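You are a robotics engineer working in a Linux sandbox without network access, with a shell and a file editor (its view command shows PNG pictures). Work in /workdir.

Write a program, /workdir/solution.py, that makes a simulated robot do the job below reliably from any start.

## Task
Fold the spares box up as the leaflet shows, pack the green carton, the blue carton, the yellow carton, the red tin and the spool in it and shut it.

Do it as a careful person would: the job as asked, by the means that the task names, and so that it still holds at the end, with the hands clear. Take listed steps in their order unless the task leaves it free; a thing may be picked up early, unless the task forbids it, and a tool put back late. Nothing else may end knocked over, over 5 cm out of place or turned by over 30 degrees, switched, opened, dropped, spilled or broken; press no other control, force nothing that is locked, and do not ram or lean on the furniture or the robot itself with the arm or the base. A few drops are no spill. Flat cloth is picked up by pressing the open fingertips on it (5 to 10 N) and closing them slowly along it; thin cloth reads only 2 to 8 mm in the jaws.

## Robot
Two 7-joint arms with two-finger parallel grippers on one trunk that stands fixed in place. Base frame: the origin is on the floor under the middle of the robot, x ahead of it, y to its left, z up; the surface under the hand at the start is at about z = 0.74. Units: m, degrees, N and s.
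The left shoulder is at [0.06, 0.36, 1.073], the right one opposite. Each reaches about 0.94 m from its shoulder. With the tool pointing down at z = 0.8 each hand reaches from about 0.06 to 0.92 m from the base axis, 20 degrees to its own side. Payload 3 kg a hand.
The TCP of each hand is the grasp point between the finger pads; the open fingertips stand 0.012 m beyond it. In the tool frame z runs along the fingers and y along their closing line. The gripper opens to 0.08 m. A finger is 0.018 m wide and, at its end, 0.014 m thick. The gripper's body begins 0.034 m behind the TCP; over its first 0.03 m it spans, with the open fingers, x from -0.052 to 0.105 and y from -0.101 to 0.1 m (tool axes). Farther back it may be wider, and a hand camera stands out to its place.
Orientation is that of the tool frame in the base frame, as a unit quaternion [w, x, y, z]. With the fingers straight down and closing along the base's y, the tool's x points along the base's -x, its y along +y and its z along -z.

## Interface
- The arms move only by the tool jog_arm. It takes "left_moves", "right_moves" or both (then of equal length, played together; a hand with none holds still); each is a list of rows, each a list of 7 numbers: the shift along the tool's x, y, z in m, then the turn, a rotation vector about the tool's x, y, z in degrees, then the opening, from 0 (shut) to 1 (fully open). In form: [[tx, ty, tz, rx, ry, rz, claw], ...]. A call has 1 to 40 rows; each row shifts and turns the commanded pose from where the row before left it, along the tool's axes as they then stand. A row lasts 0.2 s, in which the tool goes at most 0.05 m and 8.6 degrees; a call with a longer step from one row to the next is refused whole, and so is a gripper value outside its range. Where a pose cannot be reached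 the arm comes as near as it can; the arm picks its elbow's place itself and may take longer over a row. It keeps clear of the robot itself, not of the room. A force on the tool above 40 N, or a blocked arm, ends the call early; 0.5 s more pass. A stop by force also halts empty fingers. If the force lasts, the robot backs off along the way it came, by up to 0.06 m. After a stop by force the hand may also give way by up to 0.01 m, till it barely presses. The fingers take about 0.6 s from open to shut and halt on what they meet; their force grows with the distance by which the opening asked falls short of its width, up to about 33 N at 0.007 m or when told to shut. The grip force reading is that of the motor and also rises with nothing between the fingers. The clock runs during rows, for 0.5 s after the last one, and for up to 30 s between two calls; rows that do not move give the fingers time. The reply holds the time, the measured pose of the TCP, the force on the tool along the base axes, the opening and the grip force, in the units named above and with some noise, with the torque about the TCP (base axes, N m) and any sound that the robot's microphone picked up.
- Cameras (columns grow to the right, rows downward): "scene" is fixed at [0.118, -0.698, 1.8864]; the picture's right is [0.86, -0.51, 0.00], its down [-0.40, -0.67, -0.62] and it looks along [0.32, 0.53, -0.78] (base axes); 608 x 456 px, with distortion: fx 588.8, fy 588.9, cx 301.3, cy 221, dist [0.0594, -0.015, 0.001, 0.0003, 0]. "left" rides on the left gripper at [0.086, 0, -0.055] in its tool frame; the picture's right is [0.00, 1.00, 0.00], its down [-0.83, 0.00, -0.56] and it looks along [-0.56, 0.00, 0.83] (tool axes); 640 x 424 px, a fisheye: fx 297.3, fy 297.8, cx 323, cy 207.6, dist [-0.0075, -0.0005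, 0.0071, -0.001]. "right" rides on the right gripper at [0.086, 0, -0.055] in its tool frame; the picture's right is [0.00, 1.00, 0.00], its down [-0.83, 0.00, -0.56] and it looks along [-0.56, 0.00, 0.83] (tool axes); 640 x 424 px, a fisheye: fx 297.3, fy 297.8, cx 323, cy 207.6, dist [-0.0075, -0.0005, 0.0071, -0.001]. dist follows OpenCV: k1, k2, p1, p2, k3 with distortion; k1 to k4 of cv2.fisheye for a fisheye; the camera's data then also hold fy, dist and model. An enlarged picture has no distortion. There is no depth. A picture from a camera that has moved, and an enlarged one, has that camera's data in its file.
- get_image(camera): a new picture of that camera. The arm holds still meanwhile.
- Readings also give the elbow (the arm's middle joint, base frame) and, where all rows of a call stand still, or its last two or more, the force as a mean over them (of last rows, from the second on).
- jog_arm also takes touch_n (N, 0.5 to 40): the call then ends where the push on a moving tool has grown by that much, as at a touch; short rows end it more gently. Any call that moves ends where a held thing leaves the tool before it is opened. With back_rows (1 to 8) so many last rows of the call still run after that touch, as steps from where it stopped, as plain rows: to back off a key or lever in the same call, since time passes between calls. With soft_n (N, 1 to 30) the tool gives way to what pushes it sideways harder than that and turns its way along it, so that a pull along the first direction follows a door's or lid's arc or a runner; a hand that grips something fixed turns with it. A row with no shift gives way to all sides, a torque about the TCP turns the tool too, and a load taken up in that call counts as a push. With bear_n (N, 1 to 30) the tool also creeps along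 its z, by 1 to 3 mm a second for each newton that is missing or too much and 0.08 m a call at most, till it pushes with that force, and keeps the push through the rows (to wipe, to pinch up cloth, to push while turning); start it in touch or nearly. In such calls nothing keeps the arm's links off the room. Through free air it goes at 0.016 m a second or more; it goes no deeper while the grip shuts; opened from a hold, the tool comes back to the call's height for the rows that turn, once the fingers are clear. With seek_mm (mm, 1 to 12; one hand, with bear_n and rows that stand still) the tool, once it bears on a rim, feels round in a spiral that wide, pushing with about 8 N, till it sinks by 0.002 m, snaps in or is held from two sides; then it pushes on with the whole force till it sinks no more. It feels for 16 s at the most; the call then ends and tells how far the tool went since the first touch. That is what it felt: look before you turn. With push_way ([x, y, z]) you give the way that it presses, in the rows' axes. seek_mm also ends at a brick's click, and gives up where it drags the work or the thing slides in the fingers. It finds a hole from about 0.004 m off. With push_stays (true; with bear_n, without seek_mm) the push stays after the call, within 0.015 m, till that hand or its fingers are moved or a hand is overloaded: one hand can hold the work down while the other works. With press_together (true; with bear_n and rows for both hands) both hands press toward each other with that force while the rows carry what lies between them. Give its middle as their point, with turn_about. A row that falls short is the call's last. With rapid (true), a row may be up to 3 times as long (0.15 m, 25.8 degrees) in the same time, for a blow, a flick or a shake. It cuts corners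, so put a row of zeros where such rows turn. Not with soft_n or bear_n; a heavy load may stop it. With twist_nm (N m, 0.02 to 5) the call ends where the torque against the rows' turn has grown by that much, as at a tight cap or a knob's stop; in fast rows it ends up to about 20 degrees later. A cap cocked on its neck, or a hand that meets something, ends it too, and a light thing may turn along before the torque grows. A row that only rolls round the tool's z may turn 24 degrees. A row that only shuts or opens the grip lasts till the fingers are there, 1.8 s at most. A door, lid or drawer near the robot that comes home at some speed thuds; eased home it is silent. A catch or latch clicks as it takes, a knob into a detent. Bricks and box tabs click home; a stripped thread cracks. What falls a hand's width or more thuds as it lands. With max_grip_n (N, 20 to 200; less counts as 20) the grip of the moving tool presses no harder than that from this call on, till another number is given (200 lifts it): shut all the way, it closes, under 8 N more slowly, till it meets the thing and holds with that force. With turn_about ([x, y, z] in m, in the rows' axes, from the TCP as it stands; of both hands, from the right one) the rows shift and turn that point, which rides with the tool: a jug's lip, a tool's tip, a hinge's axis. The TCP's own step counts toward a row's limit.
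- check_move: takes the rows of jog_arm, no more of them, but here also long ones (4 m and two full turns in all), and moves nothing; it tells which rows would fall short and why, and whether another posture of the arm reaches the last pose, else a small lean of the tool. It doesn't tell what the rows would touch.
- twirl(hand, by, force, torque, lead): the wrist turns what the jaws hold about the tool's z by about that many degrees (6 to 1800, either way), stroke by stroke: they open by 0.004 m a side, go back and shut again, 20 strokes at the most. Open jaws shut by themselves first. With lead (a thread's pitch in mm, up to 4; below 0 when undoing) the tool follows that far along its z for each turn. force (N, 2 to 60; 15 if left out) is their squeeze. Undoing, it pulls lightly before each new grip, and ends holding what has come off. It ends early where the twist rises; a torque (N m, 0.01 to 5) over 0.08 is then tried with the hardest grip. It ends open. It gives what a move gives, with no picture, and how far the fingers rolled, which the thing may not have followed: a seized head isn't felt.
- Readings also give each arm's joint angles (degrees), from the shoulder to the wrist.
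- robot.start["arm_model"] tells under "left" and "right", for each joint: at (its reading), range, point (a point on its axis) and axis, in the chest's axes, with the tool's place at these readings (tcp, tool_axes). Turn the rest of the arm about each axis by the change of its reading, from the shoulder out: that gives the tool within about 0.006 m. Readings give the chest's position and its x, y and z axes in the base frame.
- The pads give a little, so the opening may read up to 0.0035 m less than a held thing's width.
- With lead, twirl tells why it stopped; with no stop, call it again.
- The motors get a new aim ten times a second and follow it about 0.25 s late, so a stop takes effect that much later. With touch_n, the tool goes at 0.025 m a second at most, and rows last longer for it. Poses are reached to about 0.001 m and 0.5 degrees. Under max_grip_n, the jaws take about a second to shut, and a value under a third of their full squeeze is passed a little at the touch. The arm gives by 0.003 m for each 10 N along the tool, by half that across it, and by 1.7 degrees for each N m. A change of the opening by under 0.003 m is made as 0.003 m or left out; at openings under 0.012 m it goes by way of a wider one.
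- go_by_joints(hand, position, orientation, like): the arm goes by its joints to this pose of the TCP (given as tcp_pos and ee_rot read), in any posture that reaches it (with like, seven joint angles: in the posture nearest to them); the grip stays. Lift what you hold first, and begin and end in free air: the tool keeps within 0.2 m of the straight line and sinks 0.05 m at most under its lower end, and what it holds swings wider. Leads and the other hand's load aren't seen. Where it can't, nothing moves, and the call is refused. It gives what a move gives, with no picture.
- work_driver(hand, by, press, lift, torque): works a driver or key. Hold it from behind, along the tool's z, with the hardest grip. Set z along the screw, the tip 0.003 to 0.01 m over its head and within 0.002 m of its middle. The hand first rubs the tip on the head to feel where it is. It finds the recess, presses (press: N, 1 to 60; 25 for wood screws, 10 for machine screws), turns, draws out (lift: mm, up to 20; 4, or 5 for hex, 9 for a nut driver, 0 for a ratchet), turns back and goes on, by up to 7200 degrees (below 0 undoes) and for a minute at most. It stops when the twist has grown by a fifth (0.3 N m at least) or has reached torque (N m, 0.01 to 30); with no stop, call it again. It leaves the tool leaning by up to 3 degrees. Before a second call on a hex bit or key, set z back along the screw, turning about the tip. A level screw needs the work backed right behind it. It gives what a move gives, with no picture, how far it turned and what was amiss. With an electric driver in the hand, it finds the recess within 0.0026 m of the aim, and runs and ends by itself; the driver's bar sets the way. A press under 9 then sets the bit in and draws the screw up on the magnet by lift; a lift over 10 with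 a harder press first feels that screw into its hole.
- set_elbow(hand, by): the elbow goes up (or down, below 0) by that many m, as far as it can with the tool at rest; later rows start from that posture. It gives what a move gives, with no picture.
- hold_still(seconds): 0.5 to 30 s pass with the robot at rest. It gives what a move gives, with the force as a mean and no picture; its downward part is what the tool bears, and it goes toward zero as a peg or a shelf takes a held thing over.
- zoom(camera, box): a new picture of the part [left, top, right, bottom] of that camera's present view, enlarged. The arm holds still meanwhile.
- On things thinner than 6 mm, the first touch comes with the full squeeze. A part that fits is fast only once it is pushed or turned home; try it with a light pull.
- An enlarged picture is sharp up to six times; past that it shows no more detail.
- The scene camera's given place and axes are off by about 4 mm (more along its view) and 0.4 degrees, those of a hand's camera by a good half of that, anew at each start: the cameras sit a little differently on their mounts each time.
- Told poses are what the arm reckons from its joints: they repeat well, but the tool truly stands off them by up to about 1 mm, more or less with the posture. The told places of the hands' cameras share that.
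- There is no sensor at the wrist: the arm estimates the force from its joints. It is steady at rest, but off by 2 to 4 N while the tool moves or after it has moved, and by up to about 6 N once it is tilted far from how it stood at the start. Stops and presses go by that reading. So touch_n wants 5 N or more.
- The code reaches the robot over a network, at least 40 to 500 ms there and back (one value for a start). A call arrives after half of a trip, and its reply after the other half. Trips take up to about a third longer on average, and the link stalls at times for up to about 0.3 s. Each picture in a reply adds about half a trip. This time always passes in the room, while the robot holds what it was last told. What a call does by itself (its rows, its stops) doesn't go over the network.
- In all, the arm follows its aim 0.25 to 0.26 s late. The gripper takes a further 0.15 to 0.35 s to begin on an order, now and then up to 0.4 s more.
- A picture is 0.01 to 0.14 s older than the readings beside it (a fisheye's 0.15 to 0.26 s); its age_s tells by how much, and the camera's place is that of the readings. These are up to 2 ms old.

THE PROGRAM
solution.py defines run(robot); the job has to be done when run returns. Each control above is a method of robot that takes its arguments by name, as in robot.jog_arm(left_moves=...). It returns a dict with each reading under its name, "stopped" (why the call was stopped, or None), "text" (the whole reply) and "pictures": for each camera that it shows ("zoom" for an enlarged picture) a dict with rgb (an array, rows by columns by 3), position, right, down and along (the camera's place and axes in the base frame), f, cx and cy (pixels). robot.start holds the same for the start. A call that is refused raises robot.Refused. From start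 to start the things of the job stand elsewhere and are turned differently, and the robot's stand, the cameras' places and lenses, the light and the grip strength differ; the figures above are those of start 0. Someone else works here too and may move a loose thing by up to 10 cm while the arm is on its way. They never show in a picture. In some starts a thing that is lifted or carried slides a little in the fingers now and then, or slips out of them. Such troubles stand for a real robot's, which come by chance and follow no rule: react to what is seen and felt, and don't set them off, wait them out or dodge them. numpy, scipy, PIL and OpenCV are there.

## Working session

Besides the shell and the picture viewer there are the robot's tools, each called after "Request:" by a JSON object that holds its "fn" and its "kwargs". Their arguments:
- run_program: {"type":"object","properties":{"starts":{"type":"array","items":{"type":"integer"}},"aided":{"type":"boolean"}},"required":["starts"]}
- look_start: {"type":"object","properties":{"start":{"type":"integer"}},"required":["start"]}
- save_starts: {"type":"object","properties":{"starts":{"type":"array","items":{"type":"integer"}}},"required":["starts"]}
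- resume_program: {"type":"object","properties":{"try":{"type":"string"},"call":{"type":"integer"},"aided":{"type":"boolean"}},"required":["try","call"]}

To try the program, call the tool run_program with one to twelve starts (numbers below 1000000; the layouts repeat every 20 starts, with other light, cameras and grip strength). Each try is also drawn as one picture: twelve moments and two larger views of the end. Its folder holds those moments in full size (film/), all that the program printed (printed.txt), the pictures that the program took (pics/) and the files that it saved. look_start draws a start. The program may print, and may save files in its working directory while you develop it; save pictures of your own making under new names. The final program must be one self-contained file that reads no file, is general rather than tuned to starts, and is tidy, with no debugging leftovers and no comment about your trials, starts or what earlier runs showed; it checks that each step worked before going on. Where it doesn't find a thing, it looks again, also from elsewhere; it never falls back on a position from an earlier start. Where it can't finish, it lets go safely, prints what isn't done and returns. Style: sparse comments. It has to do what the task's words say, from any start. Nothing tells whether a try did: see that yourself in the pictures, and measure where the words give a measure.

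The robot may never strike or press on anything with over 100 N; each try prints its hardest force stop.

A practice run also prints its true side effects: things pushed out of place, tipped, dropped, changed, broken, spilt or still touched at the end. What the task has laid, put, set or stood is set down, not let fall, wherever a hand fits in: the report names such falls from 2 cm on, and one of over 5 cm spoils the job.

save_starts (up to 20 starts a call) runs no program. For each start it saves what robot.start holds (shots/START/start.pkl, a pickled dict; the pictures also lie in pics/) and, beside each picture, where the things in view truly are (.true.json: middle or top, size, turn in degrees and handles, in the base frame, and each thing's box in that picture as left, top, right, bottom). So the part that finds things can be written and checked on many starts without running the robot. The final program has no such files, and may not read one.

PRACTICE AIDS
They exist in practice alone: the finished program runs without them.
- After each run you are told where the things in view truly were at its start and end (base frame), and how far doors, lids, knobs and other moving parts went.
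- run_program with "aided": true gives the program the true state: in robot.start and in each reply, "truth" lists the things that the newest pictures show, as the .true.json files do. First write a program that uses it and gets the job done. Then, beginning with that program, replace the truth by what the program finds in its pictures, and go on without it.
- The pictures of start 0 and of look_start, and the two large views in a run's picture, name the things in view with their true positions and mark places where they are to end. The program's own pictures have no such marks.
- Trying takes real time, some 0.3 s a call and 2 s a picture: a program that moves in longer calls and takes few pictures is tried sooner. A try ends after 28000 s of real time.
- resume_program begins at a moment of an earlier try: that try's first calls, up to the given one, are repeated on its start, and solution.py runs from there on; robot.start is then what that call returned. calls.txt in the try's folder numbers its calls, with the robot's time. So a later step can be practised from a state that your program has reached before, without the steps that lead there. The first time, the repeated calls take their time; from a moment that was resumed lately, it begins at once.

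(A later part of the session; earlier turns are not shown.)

Request:
{"fn": "run_program", "kwargs": {"starts": [142,156,121,126,128,129,130,131,133,137,138,139]}}

```text
start 142: the program ran to its end; ended at 2151 s after 1479 calls; force stops 2, the hardest at 40 N; side effects: none; picture: runs/107_start142/film.png
truly, at the start (base frame, m): spares box middle [0.486, 0.154, 0.741], turned 174.0 degrees; green carton middle [0.359, 0.45, 0.757], turned 86.0 degrees; spares box inside top [0.486, 0.152, 0.743], turned 174.0 degrees; blue carton middle [0.439, 0.445, 0.757], turned 86.0 degrees; yellow carton middle [0.514, 0.44, 0.756], turned 86.0 degrees; red tin middle [0.413, -0.313, 0.755], turned 170.0 degrees; spool middle [0.431, -0.214, 0.756], turned 170.0 degrees; spares box left lid wing middle [0.57, -0.035, 0.741], turned to 0.0 degrees (shut 90.0, open 0.0); spares box left back ear middle [0.589, 0.053, 0.741], turned to 0.0 degrees (shut 90.0, open 0.0); spares box lid middle [0.468, -0.022, 0.741], turned to -0.0 degrees (shut 90.0, open 0.0); spares box left side middle [0.599, 0.142, 0.741], turned to 0.0 degrees (shut 90.0, open 0.0); spares box back wall middle [0.477, 0.064, 0.741], turned to -0.0 degrees (shut 90.0, open 0.0); spares box leaflet middle [0.787, 0.196, 0.873], turned -80.0 degrees; spares box lid flap middle [0.46, -0.102, 0.741], turned to 0.0 degrees (shut 90.0, open 0.0); grey spares tray middle [0.434, 0.445, 0.747], turned 86.0 degrees; spares box right front ear middle [0.383, 0.258, 0.741], turned to -0.0 degrees (shut 90.0, open 0.0)
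truly, at the end (base frame, m): spares box middle [0.503, 0.172, 0.741], turned 155.0 degrees; green carton middle [0.359, 0.45, 0.757], turned 86.0 degrees; spares box inside top [0.502, 0.171, 0.743], turned 155.0 degrees; blue carton middle [0.452, 0.153, 0.756], turned -25.0 degrees; yellow carton middle [0.524, 0.118, 0.755], turned -25.0 degrees; red tin middle [0.479, 0.214, 0.754], turned -147.0 degrees; spool middle [0.654, 0.152, 0.761], turned -130.0 degrees; grey spares tray middle [0.434, 0.445, 0.747], turned 86.0 degrees; black spares tray middle [0.422, -0.265, 0.747], turned 170.0 degrees; spares box wall top middle [0.531, 0.232, 0.785], turned to 89.4 degrees (shut 90.0, open 0.0); spares box right side middle [0.42, 0.211, 0.763], turned to 89.0 degrees (shut 90.0, open 0.0); spares box front wall middle [0.532, 0.235, 0.763], turned to 89.3 degrees (shut 90.0, open 0.0); spares box inner wall middle [0.529, 0.229, 0.763], turned to 89.7 degrees (shut 90.0, open 0.0); green cloth middle [0.692, -0.512, 0.759], its own corners [[0.79, -0.593, 0.741], [0.701, -0.453, 0.744], [0.735, -0.421, 0.758], [0.56, -0.614, 0.741]], 31% lying open; spares box right back ear middle [0.413, 0.139, 0.763], turned to 84.5 degrees (shut 90.0, open 0.0); spares box right lid wing middle [0.364, 0.081, 0.826], turned to 88.9 degrees (shut 90.0, open 0.0)
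truly, parts that move: spares box left lid wing turns from 90 (shut) to 0 (open) degrees: 0 at the start, 0 to 166.1 on the way, 88.4 at the end; spares box left back ear turns from 90 (shut) to 0 (open) degrees: 0 at the start, -23.2 to 156.4 on the way, 84.5 at the end; spares box lid turns from 90 (shut) to 0 (open) degrees: -0 at the start, -0.2 to 15.4 on the way, 2.1 at the end; spares box left side turns from 90 (shut) to 0 (open) degrees: 0 at the start, 0 to 144.5 on the way, 89 at the end; spares box back wall turns from 90 (shut) to 0 (open) degrees: -0 at the start, -0.6 to 39.9 on the way, 39.7 at the end; spares box lid flap turns from 90 (shut) to 0 (open) degrees: 0 at the start, 0 to 106.7 on the way, 50.5 at the end; spares box right front ear turns from 90 (shut) to 0 (open) degrees: -0 at the start, -28.7 to 158.7 on the way, 89.5 at the end; spares box inner wall turns from 90 (shut) to 0 (open) degrees: -0 at the start, -0 to 109.2 on the way, 89.7 at the end
pack: stopped in row 12 (right hand): the held thing left the tool; the commanded pose is now the measured one
pack: the spool was not found
pack: the spool was not found
pack: the spool was not found
Not done: could not pack the spool, the green carton. Still to do: pack the things, shut the lid.

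start 156: the program ran to its end; ended at 1555 s after 846 calls; force stops 2, the hardest at 40 N; side effects: none; picture: runs/107_start156/film.png
truly, at the start (base frame, m): spares box middle [0.488, 0.143, 0.741], turned -173.0 degrees; green carton middle [0.415, 0.556, 0.757], turned 47.0 degrees; spares box inside top [0.488, 0.141, 0.743], turned -173.0 degrees; blue carton middle [0.473, 0.501, 0.757], turned 47.0 degrees; yellow carton middle [0.528, 0.45, 0.756], turned 47.0 degrees; red tin middle [0.479, -0.349, 0.755], turned -166.0 degrees; spool middle [0.455, -0.251, 0.756], turned -166.0 degrees; spares box inner wall middle [0.47, 0.282, 0.741], turned to -0.0 degrees (shut 90.0, open 0.0); spares box wall top middle [0.473, 0.258, 0.741], turned to -0.0 degrees (shut 90.0, open 0.0); spares box right front ear middle [0.364, 0.22, 0.741], turned to -0.0 degrees (shut 90.0, open 0.0); spares box front wall middle [0.477, 0.233, 0.741], turned to -0.0 degrees (shut 90.0, open 0.0); spares box leaflet middle [0.808, 0.058, 0.873], turned -89.0 degrees; spares box left lid wing middle [0.614, -0.021, 0.741], turned to 0.0 degrees (shut 90.0, open 0.0); spares box lid middle [0.511, -0.032, 0.741], turned to -0.0 degrees (shut 90.0, open 0.0); spares box left back ear middle [0.612, 0.068, 0.741], turned to 0.0 degrees (shut 90.0, open 0.0); spares box lid flap middle [0.521, -0.112, 0.741], turned to 0.0 degrees (shut 90.0, open 0.0)
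truly, at the end (base frame, m): spares box inside top [0.51, 0.192, 0.743], turned 161.0 degrees; grey spares tray middle [0.47, 0.505, 0.747], turned 47.0 degrees; black spares tray middle [0.467, -0.3, 0.747], turned -166.0 degrees; spares box wall top middle [0.532, 0.256, 0.785], turned to 87.8 degrees (shut 90.0, open 0.0); spares box front wall middle [0.533, 0.26, 0.763], turned to 89.3 degrees (shut 90.0, open 0.0); spares box inner wall middle [0.531, 0.253, 0.764], turned to 91.3 degrees (shut 90.0, open 0.0); spares box right side middle [0.424, 0.224, 0.763], turned to 89.6 degrees (shut 90.0, open 0.0); spares box lid flap middle [0.529, 0.249, 0.761], turned to 84.0 degrees (shut 90.0, open 0.0); spares box right lid wing middle [0.426, 0.218, 0.765], turned to 88.4 degrees (shut 90.0, open 0.0); spares box lid middle [0.508, 0.187, 0.782], turned to 95.4 degrees (shut 90.0, open 0.0); green cloth middle [0.692, -0.512, 0.759], its own corners [[0.79, -0.593, 0.741], [0.701, -0.453, 0.744], [0.735, -0.421, 0.758], [0.56, -0.614, 0.741]], 31% lying open; spares box back wall middle [0.488, 0.128, 0.763], turned to 87.2 degrees (shut 90.0, open 0.0); spares box left side middle [0.597, 0.164, 0.763], turned to 89.6 degrees (shut 90.0, open 0.0)
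truly, parts that move: spares box inner wall turns from 90 (shut) to 0 (open) degrees: -0 at the start, -0 to 108.1 on the way, 91.3 at the end; spares box wall top turns from 90 (shut) to 0 (open) degrees: -0 at the start, -0.3 to 97.9 on the way, 87.8 at the end; spares box right front ear turns from 90 (shut) to 0 (open) degrees: -0 at the start, -27.9 to 159.1 on the way, 89.5 at the end; spares box front wall turns from 90 (shut) to 0 (open) degrees: -0 at the start, -0.1 to 91 on the way, 89.3 at the end; spares box left lid wing turns from 90 (shut) to 0 (open) degrees: 0 at the start, 0 to 167.7 on the way, 89.9 at the end; spares box lid turns from 90 (shut) to 0 (open) degrees: -0 at the start, -0.1 to 95.4 on the way, 95.4 at the end; spares box left back ear turns from 90 (shut) to 0 (open) degrees: 0 at the start, -29.6 to 155.7 on the way, 89.3 at the end; spares box lid flap turns from 90 (shut) to 0 (open) degrees: 0 at the start, 0 to 113.9 on the way, 84 at the end
pack: stopped in row 4 (right hand): the held thing left the tool; the commanded pose is now the measured one

start 121: the program ran to its end; ended at 1036 s after 620 calls; force stops 1, the hardest at 40 N; side effects: none; picture: runs/107_start121/film.png
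truly, at the start (base frame, m): spares box middle [0.69, -0.07, 0.741], turned -178.0 degrees; green carton middle [0.586, 0.39, 0.757], turned 21.0 degrees; spares box inside top [0.69, -0.072, 0.743], turned -178.0 degrees; blue carton middle [0.615, 0.315, 0.757], turned 21.0 degrees; yellow carton middle [0.642, 0.245, 0.756], turned 21.0 degrees; red tin middle [0.635, -0.52, 0.755], turned -149.0 degrees; spool middle [0.583, -0.434, 0.756], turned -149.0 degrees; spares box right lid wing middle [0.594, -0.254, 0.741], turned to 0.0 degrees (shut 90.0, open 0.0); spares box lid middle [0.697, -0.247, 0.741], turned to -0.0 degrees (shut 90.0, open 0.0); spares box right back ear middle [0.581, -0.165, 0.741], turned to 0.0 degrees (shut 90.0, open 0.0); grey spares tray middle [0.613, 0.32, 0.747], turned 21.0 degrees; spares box lid flap middle [0.7, -0.328, 0.741], turned to 0.0 degrees (shut 90.0, open 0.0); spares box back wall middle [0.693, -0.161, 0.741], turned to -0.0 degrees (shut 90.0, open 0.0); spares box right side middle [0.577, -0.075, 0.741], turned to 0.0 degrees (shut 90.0, open 0.0); spares box left lid wing middle [0.8, -0.245, 0.741], turned to 0.0 degrees (shut 90.0, open 0.0); black spares tray middle [0.609, -0.477, 0.747], turned -149.0 degrees
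truly, at the end (base frame, m): spares box middle [0.676, 0.005, 0.742], turned 146.0 degrees; green carton middle [0.586, 0.39, 0.757], turned 21.0 degrees; spares box inside top [0.675, 0.004, 0.743], turned 146.0 degrees; blue carton middle [0.615, 0.315, 0.757], turned 21.0 degrees; yellow carton middle [0.642, 0.245, 0.756], turned 21.0 degrees; red tin middle [0.631, -0.52, 0.755], turned -146.0 degrees; spool middle [0.577, -0.437, 0.756], turned -147.0 degrees; black spares tray middle [0.604, -0.478, 0.747], turned -147.0 degrees; grey spares tray middle [0.613, 0.32, 0.747], turned 21.0 degrees; spares box lid flap middle [0.537, -0.2, 0.757], turned to 62.3 degrees (shut 90.0, open 0.0); spares box left lid wing middle [0.649, -0.192, 0.758], turned to 87.6 degrees (shut 90.0, open 0.0); spares box lid middle [0.578, -0.14, 0.741], turned to 0.0 degrees (shut 90.0, open 0.0); spares box right lid wing middle [0.504, -0.094, 0.758], turned to 89.5 degrees (shut 90.0, open 0.0)
truly, parts that move: spares box right lid wing turns from 90 (shut) to 0 (open) degrees: 0 at the start, 0 to 167 on the way, 89.5 at the end; spares box lid turns from 90 (shut) to 0 (open) degrees: -0 at the start, -0.3 to 0.2 on the way, 0 at the end; spares box right back ear turns from 90 (shut) to 0 (open) degrees: 0 at the start, -32.6 to 158.5 on the way, 84.2 at the end; spares box lid flap turns from 90 (shut) to 0 (open) degrees: 0 at the start, 0 to 117.5 on the way, 62.3 at the end; spares box back wall turns from 90 (shut) to 0 (open) degrees: -0 at the start, -0.3 to 0.1 on the way, -0 at the end; spares box right side turns from 90 (shut) to 0 (open) degrees: 0 at the start, 0 to 147.8 on the way, 88.9 at the end; spares box left lid wing turns from 90 (shut) to 0 (open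) degrees: 0 at the start, 0 to 163.4 on the way, 87.6 at the end; spares box inner wall turns from 90 (shut) to 0 (open) degrees: -0 at the start, -0 to 109.2 on the way, 92.9 at the end
slide the box: stopped in row 32 (right hand): the force on the tool passed its limit at 40 N (the readings are from after the stop); the commanded pose is now the measured one
Not done: could not fold the flap. Still to do: fold up the lid, pack the things, shut the lid.

start 126: the program ran to its end; ended at 1273 s after 696 calls; force stops 2, the hardest at 40 N; side effects: none; picture: runs/107_start126/film.png
truly, at the start (base frame, m): spares box middle [0.597, -0.031, 0.741], turned 148.0 degrees; green carton middle [0.631, 0.254, 0.757], turned -99.0 degrees; spares box inside top [0.597, -0.032, 0.743], turned 148.0 degrees; blue carton middle [0.552, 0.267, 0.757], turned -99.0 degrees; yellow carton middle [0.478, 0.28, 0.756], turned -99.0 degrees; red tin middle [0.62, -0.474, 0.755], turned 101.0 degrees; spool middle [0.718, -0.455, 0.756], turned 101.0 degrees; spares box right front ear middle [0.551, 0.108, 0.741], turned to -0.0 degrees (shut 90.0, open 0.0); grey spares tray middle [0.557, 0.267, 0.747], turned -99.0 degrees; spares box inner wall middle [0.672, 0.088, 0.741], turned to -0.0 degrees (shut 90.0, open 0.0); spares box wall top middle [0.659, 0.067, 0.741], turned to -0.0 degrees (shut 90.0, open 0.0); spares box front wall middle [0.645, 0.046, 0.741], turned to -0.0 degrees (shut 90.0, open 0.0); spares box right side middle [0.501, 0.029, 0.741], turned to 0.0 degrees (shut 90.0, open 0.0); spares box left lid wing middle [0.59, -0.237, 0.741], turned to 0.0 degrees (shut 90.0, open 0.0); spares box left back ear middle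 [0.646, -0.167, 0.741], turned to 0.0 degrees (shut 90.0, open 0.0); spares box lid middle [0.504, -0.18, 0.741], turned to -0.0 degrees (shut 90.0, open 0.0)
truly, at the end (base frame, m): spares box inside top [0.627, -0.015, 0.743], turned 143.0 degrees; grey spares tray middle [0.557, 0.267, 0.747], turned -99.0 degrees; black spares tray middle [0.669, -0.465, 0.747], turned 101.0 degrees
truly, parts that move: spares box right front ear turns from 90 (shut) to 0 (open) degrees: -0 at the start, -33.7 to 155.6 on the way, 89.5 at the end; spares box inner wall turns from 90 (shut) to 0 (open) degrees: -0 at the start, -0 to 108.9 on the way, 87.8 at the end; spares box wall top turns from 90 (shut) to 0 (open) degrees: -0 at the start, -0.3 to 98.1 on the way, 91.2 at the end; spares box front wall turns from 90 (shut) to 0 (open) degrees: -0 at the start, -0 to 91 on the way, 89.3 at the end; spares box right side turns from 90 (shut) to 0 (open) degrees: 0 at the start, 0 to 148 on the way, 89.7 at the end; spares box left lid wing turns from 90 (shut) to 0 (open) degrees: 0 at the start, 0 to 164.7 on the way, 88.4 at the end; spares box left back ear turns from 90 (shut) to 0 (open) degrees: 0 at the start, -24.5 to 157.4 on the way, 89.4 at the end; spares box lid turns from 90 (shut) to 0 (open) degrees: -0 at the start, -0.2 to 95.5 on the way, 95.5 at the end

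start 128: the program ran to its end; ended at 1211 s after 722 calls; force stops 1, the hardest at 40 N; side effects: none; picture: runs/107_start128/film.png
truly, at the start (base frame, m): spares box middle [0.547, 0.023, 0.741], turned -160.0 degrees; green carton middle [0.585, 0.343, 0.757], turned -111.0 degrees; spares box inside top [0.547, 0.021, 0.743], turned -160.0 degrees; blue carton middle [0.51, 0.372, 0.757], turned -111.0 degrees; yellow carton middle [0.44, 0.4, 0.756], turned -111.0 degrees; red tin middle [0.521, -0.39, 0.755], turned 104.0 degrees; spool middle [0.618, -0.365, 0.756], turned 104.0 degrees; grey spares tray middle [0.515, 0.371, 0.747], turned -111.0 degrees; spares box right lid wing middle [0.51, -0.18, 0.741], turned to 0.0 degrees (shut 90.0, open 0.0); spares box right back ear middle [0.471, -0.1, 0.741], turned to 0.0 degrees (shut 90.0, open 0.0); spares box lid middle [0.606, -0.143, 0.741], turned to -0.0 degrees (shut 90.0, open 0.0); spares box lid flap middle [0.633, -0.22, 0.741], turned to 0.0 degrees (shut 90.0, open 0.0); spares box back wall middle [0.577, -0.063, 0.741], turned to -0.0 degrees (shut 90.0, open 0.0); spares box right side middle [0.44, -0.015, 0.741], turned to 0.0 degrees (shut 90.0, open 0.0); spares box inner wall middle [0.5, 0.155, 0.741], turned to -0.0 degrees (shut 90.0, open 0.0); spares box left front ear middle [0.622, 0.148, 0.741], turned to -0.0 degrees (shut 90.0, open 0.0)
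truly, at the end (base frame, m): spares box middle [0.559, 0.061, 0.741], turned 152.0 degrees; spares box inside top [0.559, 0.06, 0.743], turned 152.0 degrees; grey spares tray middle [0.515, 0.371, 0.747], turned -111.0 degrees; black spares tray middle [0.569, -0.377, 0.747], turned 104.0 degrees; spares box right side middle [0.478, 0.103, 0.763], turned to 89.6 degrees (shut 90.0, open 0.0); spares box wall top middle [0.59, 0.12, 0.785], turned to 88.2 degrees (shut 90.0, open 0.0); spares box right lid wing middle [0.479, 0.097, 0.765], turned to 88.2 degrees (shut 90.0, open 0.0); spares box front wall middle [0.591, 0.122, 0.763], turned to 89.3 degrees (shut 90.0, open 0.0); spares box inner wall middle [0.588, 0.116, 0.764], turned to 90.8 degrees (shut 90.0, open 0.0); spares box lid flap middle [0.586, 0.112, 0.761], turned to 84.1 degrees (shut 90.0, open 0.0); green cloth middle [0.743, -0.612, 0.759], its own corners [[0.841, -0.692, 0.741], [0.751, -0.553, 0.744], [0.785, -0.521, 0.758], [0.611, -0.714, 0.741]], 31% lying open
truly, parts that move: spares box right lid wing turns from 90 (shut) to 0 (open) degrees: 0 at the start, 0 to 166.2 on the way, 88.2 at the end; spares box right back ear turns from 90 (shut) to 0 (open) degrees: 0 at the start, -27.9 to 159 on the way, 89.4 at the end; spares box lid turns from 90 (shut) to 0 (open) degrees: -0 at the start, -0 to 95.4 on the way, 95.4 at the end; spares box lid flap turns from 90 (shut) to 0 (open) degrees: 0 at the start, 0 to 108.3 on the way, 84.1 at the end; spares box back wall turns from 90 (shut) to 0 (open) degrees: -0 at the start, -0.2 to 90.6 on the way, 87.2 at the end; spares box right side turns from 90 (shut) to 0 (open) degrees: 0 at the start, 0 to 146.6 on the way, 89.6 at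 the end; spares box inner wall turns from 90 (shut) to 0 (open) degrees: -0 at the start, -0 to 107.1 on the way, 90.8 at the end; spares box left front ear turns from 90 (shut) to 0 (open) degrees: -0 at the start, -27.9 to 157 on the way, 89.5 at the end

start 129: the program ran to its end; ended at 1339 s after 697 calls; force stops 0; side effects: none; picture: runs/107_start129/film.png
truly, at the start (base frame, m): spares box middle [0.661, 0.051, 0.741], turned 179.0 degrees; green carton middle [0.774, 0.349, 0.757], turned -175.0 degrees; spares box inside top [0.661, 0.049, 0.743], turned 179.0 degrees; blue carton middle [0.767, 0.429, 0.757], turned -175.0 degrees; yellow carton middle [0.761, 0.504, 0.756], turned -175.0 degrees; red tin middle [0.688, -0.319, 0.755], turned -89.0 degrees; spool middle [0.588, -0.321, 0.756], turned -89.0 degrees; spares box right lid wing middle [0.555, -0.127, 0.741], turned to 0.0 degrees (shut 90.0, open 0.0); spares box lid flap middle [0.657, -0.207, 0.741], turned to 0.0 degrees (shut 90.0, open 0.0); spares box lid middle [0.658, -0.126, 0.741], turned to -0.0 degrees (shut 90.0, open 0.0); black spares tray middle [0.638, -0.32, 0.747], turned -89.0 degrees; spares box right back ear middle [0.547, -0.038, 0.741], turned to 0.0 degrees (shut 90.0, open 0.0); spares box back wall middle [0.66, -0.04, 0.741], turned to -0.0 degrees (shut 90.0, open 0.0); spares box left lid wing middle [0.761, -0.13, 0.741], turned to 0.0 degrees (shut 90.0, open 0.0); spares box left back ear middle [0.773, -0.041, 0.741], turned to 0.0 degrees (shut 90.0, open 0.0); spares box right side middle [0.548, 0.053, 0.741], turned to 0.0 degrees (shut 90.0, open 0.0)
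truly, at the end (base frame, m): spares box inside top [0.653, 0.065, 0.743], turned 149.0 degrees; black spares tray middle [0.638, -0.32, 0.747], turned -89.0 degrees; spares box right side middle [0.575, 0.114, 0.763], turned to 89.7 degrees (shut 90.0, open 0.0); grey spares tray middle [0.768, 0.424, 0.747], turned -175.0 degrees
truly, parts that move: spares box right lid wing turns from 90 (shut) to 0 (open) degrees: 0 at the start, 0 to 165.6 on the way, 89.1 at the end; spares box lid flap turns from 90 (shut) to 0 (open) degrees: 0 at the start, 0 to 109.1 on the way, 83.9 at the end; spares box lid turns from 90 (shut) to 0 (open) degrees: -0 at the start, -0.1 to 95.5 on the way, 95.5 at the end; spares box right back ear turns from 90 (shut) to 0 (open) degrees: 0 at the start, -27.9 to 158.2 on the way, 89.3 at the end; spares box back wall turns from 90 (shut) to 0 (open) degrees: -0 at the start, -0.4 to 90.6 on the way, 87.2 at the end; spares box left lid wing turns from 90 (shut) to 0 (open) degrees: 0 at the start, 0 to 167.1 on the way, 89.6 at the end; spares box left back ear turns from 90 (shut) to 0 (open) degrees: 0 at the start, -27.6 to 155.6 on the way, 89.3 at the end; spares box right side turns from 90 (shut) to 0 (open) degrees: 0 at the start, 0 to 146.6 on the way, 89.7 at the end

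start 130: the program ran to its end; ended at 1203 s after 743 calls; force stops 0; side effects: none; picture: runs/107_start130/film.png
truly, at the start (base frame, m): spares box middle [0.493, 0.06, 0.741], turned -176.0 degrees; green carton middle [0.513, 0.329, 0.757], turned 101.0 degrees; spares box inside top [0.493, 0.058, 0.743], turned -176.0 degrees; blue carton middle [0.592, 0.344, 0.757], turned 101.0 degrees; yellow carton middle [0.665, 0.359, 0.756], turned 101.0 degrees; red tin middle [0.542, -0.342, 0.755], turned -91.0 degrees; spool middle [0.442, -0.341, 0.756], turned -91.0 degrees; grey spares tray middle [0.587, 0.343, 0.747], turned 101.0 degrees; spares box lid middle [0.506, -0.116, 0.741], turned to -0.0 degrees (shut 90.0, open 0.0); spares box lid flap middle [0.512, -0.197, 0.741], turned to 0.0 degrees (shut 90.0, open 0.0); spares box inner wall middle [0.482, 0.2, 0.741], turned to -0.0 degrees (shut 90.0, open 0.0); spares box left front ear middle [0.599, 0.161, 0.741], turned to -0.0 degrees (shut 90.0, open 0.0); spares box wall top middle [0.484, 0.175, 0.741], turned to -0.0 degrees (shut 90.0, open 0.0); spares box right lid wing middle [0.403, -0.126, 0.741], turned to 0.0 degrees (shut 90.0, open 0.0); spares box left lid wing middle [0.609, -0.111, 0.741], turned to 0.0 degrees (shut 90.0, open 0.0); spares box back wall middle [0.5, -0.031, 0.741], turned to -0.0 degrees (shut 90.0, open 0.0)
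truly, at the end (base frame, m): spares box inside top [0.571, 0.074, 0.743], turned 149.0 degrees; black spares tray middle [0.492, -0.342, 0.747], turned -91.0 degrees; grey spares tray middle [0.587, 0.343, 0.747], turned 101.0 degrees; spares box right side middle [0.494, 0.123, 0.763], turned to 89.7 degrees (shut 90.0, open 0.0); spares box wall top middle [0.607, 0.132, 0.785], turned to 88.8 degrees (shut 90.0, open 0.0); spares box front wall middle [0.608, 0.135, 0.763], turned to 89.3 degrees (shut 90.0, open 0.0); spares box inner wall middle [0.605, 0.129, 0.764], turned to 90.3 degrees (shut 90.0, open 0.0); spares box lid flap middle [0.602, 0.125, 0.761], turned to 84.0 degrees (shut 90.0, open 0.0); green cloth middle [0.742, -0.612, 0.759], its own corners [[0.84, -0.693, 0.741], [0.751, -0.553, 0.744], [0.785, -0.521, 0.758], [0.61, -0.714, 0.741]], 31% lying open; spares box lid middle [0.568, 0.07, 0.781], turned to 95.4 degrees (shut 90.0, open 0.0)
truly, parts that move: spares box lid turns from 90 (shut) to 0 (open) degrees: -0 at the start, -0 to 95.4 on the way, 95.4 at the end; spares box lid flap turns from 90 (shut) to 0 (open) degrees: 0 at the start, 0 to 106.7 on the way, 84 at the end; spares box inner wall turns from 90 (shut) to 0 (open) degrees: -0 at the start, -0 to 109.2 on the way, 90.3 at the end; spares box left front ear turns from 90 (shut) to 0 (open) degrees: -0 at the start, -23.7 to 157.9 on the way, 89.5 at the end; spares box wall top turns from 90 (shut) to 0 (open) degrees: -0 at the start, -0.3 to 97.6 on the way, 88.8 at the end; spares box right lid wing turns from 90 (shut) to 0 (open) degrees: 0 at the start, 0 to 166 on the way, 88.6 at the end; spares box left lid wing turns from 90 (shut) to 0 (open) degrees: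 0 at the start, 0 to 165.7 on the way, 88.2 at the end; spares box back wall turns from 90 (shut) to 0 (open) degrees: -0 at the start, -0.3 to 90.6 on the way, 87.2 at the end
pack: the fingers met something beside the red tin

start 131: the program ran to its end; ended at 1290 s after 686 calls; force stops 1, the hardest at 40 N; side effects: none; picture: runs/107_start131/film.png
truly, at the start (base frame, m): spares box middle [0.587, 0.018, 0.741], turned -175.0 degrees; green carton middle [0.71, 0.313, 0.757], turned -164.0 degrees; spares box inside top [0.587, 0.017, 0.743], turned -175.0 degrees; blue carton middle [0.688, 0.39, 0.757], turned -164.0 degrees; yellow carton middle [0.667, 0.462, 0.756], turned -164.0 degrees; red tin middle [0.662, -0.366, 0.755], turned 84.0 degrees; spool middle [0.762, -0.376, 0.756], turned 84.0 degrees; spares box inner wall middle [0.575, 0.158, 0.741], turned to -0.0 degrees (shut 90.0, open 0.0); spares box wall top middle [0.577, 0.133, 0.741], turned to -0.0 degrees (shut 90.0, open 0.0); grey spares tray middle [0.689, 0.385, 0.747], turned -164.0 degrees; spares box lid flap middle [0.609, -0.238, 0.741], turned to 0.0 degrees (shut 90.0, open 0.0); spares box front wall middle [0.579, 0.109, 0.741], turned to -0.0 degrees (shut 90.0, open 0.0); spares box lid middle [0.602, -0.157, 0.741], turned to -0.0 degrees (shut 90.0, open 0.0); spares box left front ear middle [0.692, 0.12, 0.741], turned to -0.0 degrees (shut 90.0, open 0.0); spares box right lid wing middle [0.499, -0.169, 0.741], turned to 0.0 degrees (shut 90.0, open 0.0); spares box left lid wing middle [0.705, -0.151, 0.741], turned to 0.0 degrees (shut 90.0, open 0.0)
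truly, at the end (base frame, m): spares box inside top [0.606, 0.048, 0.743], turned 149.0 degrees; grey spares tray middle [0.689, 0.386, 0.747], turned -164.0 degrees; black spares tray middle [0.712, -0.371, 0.747], turned 84.0 degrees; spares box right side middle [0.528, 0.097, 0.763], turned to 89.7 degrees (shut 90.0, open 0.0); spares box right lid wing middle [0.529, 0.09, 0.765], turned to 89.2 degrees (shut 90.0, open 0.0); spares box wall top middle [0.641, 0.106, 0.784], turned to 94.8 degrees (shut 90.0, open 0.0)
truly, parts that move: spares box inner wall turns from 90 (shut) to 0 (open) degrees: -0 at the start, -0 to 108.4 on the way, 84.3 at the end; spares box wall top turns from 90 (shut) to 0 (open) degrees: -0 at the start, -0.4 to 98 on the way, 94.8 at the end; spares box lid flap turns from 90 (shut) to 0 (open) degrees: 0 at the start, 0 to 107.7 on the way, 83.7 at the end; spares box front wall turns from 90 (shut) to 0 (open) degrees: -0 at the start, -0.1 to 90.9 on the way, 89.3 at the end; spares box lid turns from 90 (shut) to 0 (open) degrees: -0 at the start, -0.1 to 95.7 on the way, 95.7 at the end; spares box left front ear turns from 90 (shut) to 0 (open) degrees: -0 at the start, -26.3 to 156.9 on the way, 89.5 at the end; spares box right lid wing turns from 90 (shut) to 0 (open) degrees: 0 at the start, 0 to 166.4 on the way, 89.2 at the end; spares box left lid wing turns from 90 (shut) to 0 (open) degrees: 0 at the start, 0 to 166.6 on the way, 89.3 at the end

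start 133: the program ran to its end; ended at 1158 s after 710 calls; force stops 0; side effects: none; picture: runs/107_start133/film.png
truly, at the start (base frame, m): spares box middle [0.438, 0.039, 0.741], turned 173.0 degrees; green carton middle [0.6, 0.333, 0.757], turned -159.0 degrees; spares box inside top [0.438, 0.038, 0.743], turned 173.0 degrees; blue carton middle [0.572, 0.408, 0.757], turned -159.0 degrees; yellow carton middle [0.545, 0.478, 0.756], turned -159.0 degrees; red tin middle [0.608, -0.343, 0.755], turned -89.0 degrees; spool middle [0.508, -0.345, 0.756], turned -89.0 degrees; grey spares tray middle [0.574, 0.403, 0.747], turned -159.0 degrees; spares box left lid wing middle [0.519, -0.151, 0.741], turned to 0.0 degrees (shut 90.0, open 0.0); spares box left back ear middle [0.539, -0.064, 0.741], turned to 0.0 degrees (shut 90.0, open 0.0); spares box leaflet middle [0.814, -0.005, 0.873], turned -78.0 degrees; spares box inner wall middle [0.456, 0.178, 0.741], turned to -0.0 degrees (shut 90.0, open 0.0); spares box wall top middle [0.453, 0.154, 0.741], turned to -0.0 degrees (shut 90.0, open 0.0); spares box left side middle [0.551, 0.025, 0.741], turned to 0.0 degrees (shut 90.0, open 0.0); spares box lid middle [0.417, -0.135, 0.741], turned to -0.0 degrees (shut 90.0, open 0.0); black spares tray middle [0.558, -0.344, 0.747], turned -89.0 degrees
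truly, at the end (base frame, m): spares box inside top [0.534, 0.074, 0.743], turned 155.0 degrees; grey spares tray middle [0.574, 0.403, 0.747], turned -159.0 degrees; black spares tray middle [0.558, -0.344, 0.747], turned -89.0 degrees; spares box wall top middle [0.563, 0.135, 0.784], turned to 90.9 degrees (shut 90.0, open 0.0); spares box right side middle [0.452, 0.114, 0.763], turned to 89.7 degrees (shut 90.0, open 0.0); spares box front wall middle [0.564, 0.138, 0.763], turned to 89.3 degrees (shut 90.0, open 0.0); spares box right lid wing middle [0.453, 0.108, 0.765], turned to 87.9 degrees (shut 90.0, open 0.0); green cloth middle [0.693, -0.612, 0.759], its own corners [[0.791, -0.692, 0.741], [0.701, -0.553, 0.744], [0.735, -0.521, 0.758], [0.561, -0.714, 0.741]], 31% lying open; spares box inner wall middle [0.561, 0.132, 0.763], turned to 88.1 degrees (shut 90.0, open 0.0); spares box lid flap middle [0.559, 0.127, 0.761], turned to 83.9 degrees (shut 90.0, open 0.0); spares box lid middle [0.532, 0.069, 0.781], turned to 95.6 degrees (shut 90.0, open 0.0)
truly, parts that move: spares box left lid wing turns from 90 (shut) to 0 (open) degrees: 0 at the start, 0 to 167.7 on the way, 88.1 at the end; spares box left back ear turns from 90 (shut) to 0 (open) degrees: 0 at the start, -25.2 to 157.5 on the way, 89.4 at the end; spares box inner wall turns from 90 (shut) to 0 (open) degrees: -0 at the start, -0 to 109.2 on the way, 88.1 at the end; spares box wall top turns from 90 (shut) to 0 (open) degrees: -0 at the start, -0.4 to 98.2 on the way, 90.9 at the end; spares box left side turns from 90 (shut) to 0 (open) degrees: 0 at the start, 0 to 145.2 on the way, 89.7 at the end; spares box lid turns from 90 (shut) to 0 (open) degrees: -0 at the start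, -0.3 to 95.6 on the way, 95.6 at the end; spares box back wall turns from 90 (shut) to 0 (open) degrees: -0 at the start, -0.3 to 90.6 on the way, 87.2 at the end; spares box lid flap turns from 90 (shut) to 0 (open) degrees: 0 at the start, 0 to 109.5 on the way, 83.9 at the end

start 137: the program ran to its end; ended at 1126 s after 700 calls; force stops 0; side effects: none; picture: runs/107_start137/film.png
truly, at the start (base frame, m): spares box middle [0.598, 0.043, 0.741], turned -152.0 degrees; green carton middle [0.48, 0.426, 0.757], turned 83.0 degrees; spares box inside top [0.599, 0.042, 0.743], turned -152.0 degrees; blue carton middle [0.559, 0.416, 0.757], turned 83.0 degrees; yellow carton middle [0.634, 0.406, 0.756], turned 83.0 degrees; red tin middle [0.521, -0.347, 0.755], turned -3.0 degrees; spool middle [0.516, -0.447, 0.756], turned -3.0 degrees; spares box right back ear middle [0.54, -0.089, 0.741], turned to 0.0 degrees (shut 90.0, open 0.0); spares box right lid wing middle [0.591, -0.163, 0.741], turned to 0.0 degrees (shut 90.0, open 0.0); spares box right side middle [0.498, -0.01, 0.741], turned to 0.0 degrees (shut 90.0, open 0.0); spares box back wall middle [0.64, -0.037, 0.741], turned to -0.0 degrees (shut 90.0, open 0.0); spares box inner wall middle [0.532, 0.167, 0.741], turned to -0.0 degrees (shut 90.0, open 0.0); spares box lid middle [0.681, -0.113, 0.741], turned to -0.0 degrees (shut 90.0, open 0.0); spares box wall top middle [0.544, 0.145, 0.741], turned to -0.0 degrees (shut 90.0, open 0.0); grey spares tray middle [0.555, 0.416, 0.747], turned 83.0 degrees; spares box front wall middle [0.555, 0.123, 0.741], turned to -0.0 degrees (shut 90.0, open 0.0)
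truly, at the end (base frame, m): spares box inside top [0.611, 0.058, 0.743], turned 149.0 degrees; black spares tray middle [0.519, -0.397, 0.747], turned -3.0 degrees; grey spares tray middle [0.554, 0.416, 0.747], turned 83.0 degrees; spares box right side middle [0.533, 0.107, 0.763], turned to 89.5 degrees (shut 90.0, open 0.0); spares box wall top middle [0.646, 0.116, 0.785], turned to 87.9 degrees (shut 90.0, open 0.0)
truly, parts that move: spares box right back ear turns from 90 (shut) to 0 (open) degrees: 0 at the start, -34.4 to 158.7 on the way, 89.4 at the end; spares box right lid wing turns from 90 (shut) to 0 (open) degrees: 0 at the start, 0 to 167.7 on the way, 88.8 at the end; spares box right side turns from 90 (shut) to 0 (open) degrees: 0 at the start, 0 to 148.2 on the way, 89.5 at the end; spares box back wall turns from 90 (shut) to 0 (open) degrees: -0 at the start, -0.4 to 90.6 on the way, 87.2 at the end; spares box inner wall turns from 90 (shut) to 0 (open) degrees: -0 at the start, -0 to 108.7 on the way, 91.2 at the end; spares box lid turns from 90 (shut) to 0 (open) degrees: -0 at the start, -0.1 to 95.1 on the way, 95.1 at the end; spares box wall top turns from 90 (shut) to 0 (open) degrees: -0 at the start, -0.3 to 98.1 on the way, 87.9 at the end; spares box front wall turns from 90 (shut) to 0 (open) degrees: -0 at the start, -0.5 to 90.6 on the way, 89.3 at the end

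start 138: the program ran to its end; ended at 1189 s after 709 calls; force stops 3, the hardest at 40 N; side effects: none; picture: runs/107_start138/film.png
truly, at the start (base frame, m): spares box middle [0.594, 0.059, 0.741], turned 152.0 degrees; green carton middle [0.54, 0.381, 0.757], turned 174.0 degrees; spares box inside top [0.594, 0.057, 0.743], turned 152.0 degrees; blue carton middle [0.548, 0.46, 0.757], turned 174.0 degrees; yellow carton middle [0.555, 0.535, 0.756], turned 174.0 degrees; red tin middle [0.629, -0.329, 0.755], turned -108.0 degrees; spool middle [0.534, -0.298, 0.756], turned -108.0 degrees; spares box lid middle [0.511, -0.097, 0.741], turned to -0.0 degrees (shut 90.0, open 0.0); spares box right lid wing middle [0.419, -0.05, 0.741], turned to 0.0 degrees (shut 90.0, open 0.0); spares box lid flap middle [0.473, -0.168, 0.741], turned to 0.0 degrees (shut 90.0, open 0.0); spares box back wall middle [0.552, -0.021, 0.741], turned to -0.0 degrees (shut 90.0, open 0.0); spares box right back ear middle [0.452, 0.033, 0.741], turned to 0.0 degrees (shut 90.0, open 0.0); spares box left lid wing middle [0.601, -0.147, 0.741], turned to 0.0 degrees (shut 90.0, open 0.0); spares box left back ear middle [0.651, -0.074, 0.741], turned to 0.0 degrees (shut 90.0, open 0.0); spares box right side middle [0.494, 0.112, 0.741], turned to 0.0 degrees (shut 90.0, open 0.0); grey spares tray middle [0.547, 0.455, 0.747], turned 174.0 degrees
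truly, at the end (base frame, m): spares box inside top [0.608, 0.107, 0.743], turned 152.0 degrees; grey spares tray middle [0.547, 0.455, 0.747], turned 174.0 degrees; black spares tray middle [0.581, -0.314, 0.747], turned -108.0 degrees; spares box right side middle [0.528, 0.152, 0.763], turned to 89.6 degrees (shut 90.0, open 0.0); spares box wall top middle [0.64, 0.167, 0.785], turned to 88.5 degrees (shut 90.0, open 0.0); spares box front wall middle [0.641, 0.17, 0.763], turned to 89.3 degrees (shut 90.0, open 0.0); spares box inner wall middle [0.638, 0.164, 0.764], turned to 90.6 degrees (shut 90.0, open 0.0); spares box lid flap middle [0.636, 0.16, 0.761], turned to 84.7 degrees (shut 90.0, open 0.0); spares box lid middle [0.606, 0.103, 0.782], turned to 94.9 degrees (shut 90.0, open 0.0)
truly, parts that move: spares box lid turns from 90 (shut) to 0 (open) degrees: -0 at the start, -0 to 94.9 on the way, 94.9 at the end; spares box right lid wing turns from 90 (shut) to 0 (open) degrees: 0 at the start, 0 to 167.6 on the way, 89.7 at the end; spares box lid flap turns from 90 (shut) to 0 (open) degrees: 0 at the start, 0 to 102.3 on the way, 84.7 at the end; spares box back wall turns from 90 (shut) to 0 (open) degrees: -0 at the start, -0.4 to 90.6 on the way, 87.7 at the end; spares box right back ear turns from 90 (shut) to 0 (open) degrees: 0 at the start, -27.9 to 159.4 on the way, 89.4 at the end; spares box left lid wing turns from 90 (shut) to 0 (open) degrees: 0 at the start, 0 to 166.6 on the way, 89.2 at the end; spares box left back ear turns from 90 (shut) to 0 (open) degrees: 0 at the start, -22.9 to 160.3 on the way, 89.4 at the end; spares box right side turns from 90 (shut) to 0 (open) degrees: 0 at the start, 0 to 146.4 on the way, 89.6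 at the end

start 139: the program ran to its end; ended at 1099 s after 699 calls; force stops 1, the hardest at 40 N; side effects: none; picture: runs/107_start139/film.png
truly, at the start (base frame, m): spares box middle [0.566, -0.016, 0.741], turned 155.0 degrees; green carton middle [0.506, 0.414, 0.757], turned 39.0 degrees; spares box inside top [0.565, -0.018, 0.743], turned 155.0 degrees; blue carton middle [0.557, 0.352, 0.757], turned 39.0 degrees; yellow carton middle [0.604, 0.294, 0.756], turned 39.0 degrees; red tin middle [0.456, -0.37, 0.755], turned -11.0 degrees; spool middle [0.437, -0.469, 0.756], turned -11.0 degrees; spares box lid middle [0.49, -0.176, 0.741], turned to -0.0 degrees (shut 90.0, open 0.0); spares box lid flap middle [0.455, -0.249, 0.741], turned to 0.0 degrees (shut 90.0, open 0.0); spares box left lid wing middle [0.582, -0.222, 0.741], turned to 0.0 degrees (shut 90.0, open 0.0); spares box back wall middle [0.527, -0.098, 0.741], turned to -0.0 degrees (shut 90.0, open 0.0); spares box left back ear middle [0.629, -0.146, 0.741], turned to 0.0 degrees (shut 90.0, open 0.0); spares box right lid wing middle [0.396, -0.134, 0.741], turned to 0.0 degrees (shut 90.0, open 0.0); spares box right front ear middle [0.503, 0.116, 0.741], turned to -0.0 degrees (shut 90.0, open 0.0); grey spares tray middle [0.554, 0.356, 0.747], turned 39.0 degrees; spares box right back ear middle [0.425, -0.049, 0.741], turned to 0.0 degrees (shut 90.0, open 0.0)
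truly, at the end (base frame, m): spares box inside top [0.568, 0.057, 0.743], turned 149.0 degrees; black spares tray middle [0.446, -0.42, 0.747], turned -11.0 degrees; grey spares tray middle [0.554, 0.356, 0.747], turned 39.0 degrees; spares box right side middle [0.49, 0.106, 0.763], turned to 89.6 degrees (shut 90.0, open 0.0); spares box wall top middle [0.603, 0.115, 0.785], turned to 87.3 degrees (shut 90.0, open 0.0); spares box front wall middle [0.605, 0.118, 0.763], turned to 89.3 degrees (shut 90.0, open 0.0); spares box inner wall middle [0.601, 0.111, 0.764], turned to 91.7 degrees (shut 90.0, open 0.0); spares box lid flap middle [0.599, 0.108, 0.762], turned to 84.1 degrees (shut 90.0, open 0.0)
truly, parts that move: spares box lid turns from 90 (shut) to 0 (open) degrees: -0 at the start, -0.1 to 95.4 on the way, 95.4 at the end; spares box lid flap turns from 90 (shut) to 0 (open) degrees: 0 at the start, 0 to 111.8 on the way, 84.1 at the end; spares box left lid wing turns from 90 (shut) to 0 (open) degrees: 0 at the start, 0 to 165.7 on the way, 88.1 at the end; spares box back wall turns from 90 (shut) to 0 (open) degrees: -0 at the start, -0.3 to 90.6 on the way, 87.2 at the end; spares box left back ear turns from 90 (shut) to 0 (open) degrees: 0 at the start, -27.9 to 156.4 on the way, 89.4 at the end; spares box right lid wing turns from 90 (shut) to 0 (open) degrees: 0 at the start, 0 to 166.7 on the way, 88.1 at the end; spares box right front ear turns from 90 (shut) to 0 (open) degrees: -0 at the start, -27.1 to 158.7 on the way, 89.5 at the end; spares box right back ear turns from 90 (shut) to 0 (open) degrees: 0 at the start, -27.1 to 160.7 on the way, 89.4 at the end
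```

```bash
cd /workdir && cp solution.py old/final_v2.py && rm -rf old/src_ctx11 && cp -r src old/src_ctx11 && cat tmp/chk.py && python3 tmp/chk.py 107_ && cat tmp/tr.sh tmp/sh.py; ls runs/107_start121 runs/107_start142; ls runs/107_start121/pics | wc -l
```

```text
import sys,glob,os,cv2,numpy as np
ims=[]
for d in sorted(glob.glob(f'/workdir/runs/{sys.argv[1]}*')):
    P=sorted((int(os.path.basename(p).split('_')[0]),p) for p in glob.glob(d+'/pics/*.png'))
    pairs=[(a,b) for a,b in zip(P,P[1:]) if b[0]-a[0]==1]
    row=[]
    for pair in pairs[-2:]:
        im=cv2.imread(pair[0][1])[20:330,150:490]
        row.append(cv2.resize(im,None,fx=0.9,fy=0.9,interpolation=cv2.INTER_AREA))
    im=np.hstack(row); cv2.putText(im,d.split('start')[1],(4,18),0,0.6,(0,0,255),2); ims.append(im)
while len(ims)%3: ims.append(ims[0]*0)
cv2.imwrite('/workdir/tmp/chk.png',np.vstack([np.hstack(ims[i:i+3]) for i in range(0,len(ims),3)]))
#!/bin/bash
# tr.sh run from to
awk -v a=$2 -v b=$3 '{if ($1!="#") n=$1} n>=a && n<=b' /workdir/runs/$1*/trace.txt | grep -v ' get ' | sed 's/ jog / /; s/<[a-z_0-9]*:[0-9]*//; s/ t[0-9]* / /; s/; the commanded pose.*//; s/(the readings.*//; s/the force on the tool //' | cut -c1-${4:-210}
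import sys,cv2,numpy as np,glob
ims=[]
for a in sys.argv[2:]:
    run,n=a.split(':')
    p=glob.glob(f'/workdir/runs/*_start{run}/pics/{int(n):03d}_*.png'); p=sorted(p)[-1]
    im=cv2.resize(cv2.imread(p),None,fx=0.62,fy=0.62,interpolation=cv2.INTER_AREA); cv2.putText(im,a,(4,18),0,0.6,(0,0,255),2); ims.append(im)
c=int(sys.argv[1])
while len(ims)%c: ims.append(ims[0]*0)
cv2.imwrite('/workdir/tmp/sh.png',np.vstack([np.hstack(ims[i:i+c]) for i in range(0,len(ims),c)]))
runs/107_start121:
calls.txt
film
film.png
pics
printed.txt
solution.py

runs/107_start142:
calls.txt
film
film.png
pics
printed.txt
solution.py
160
```

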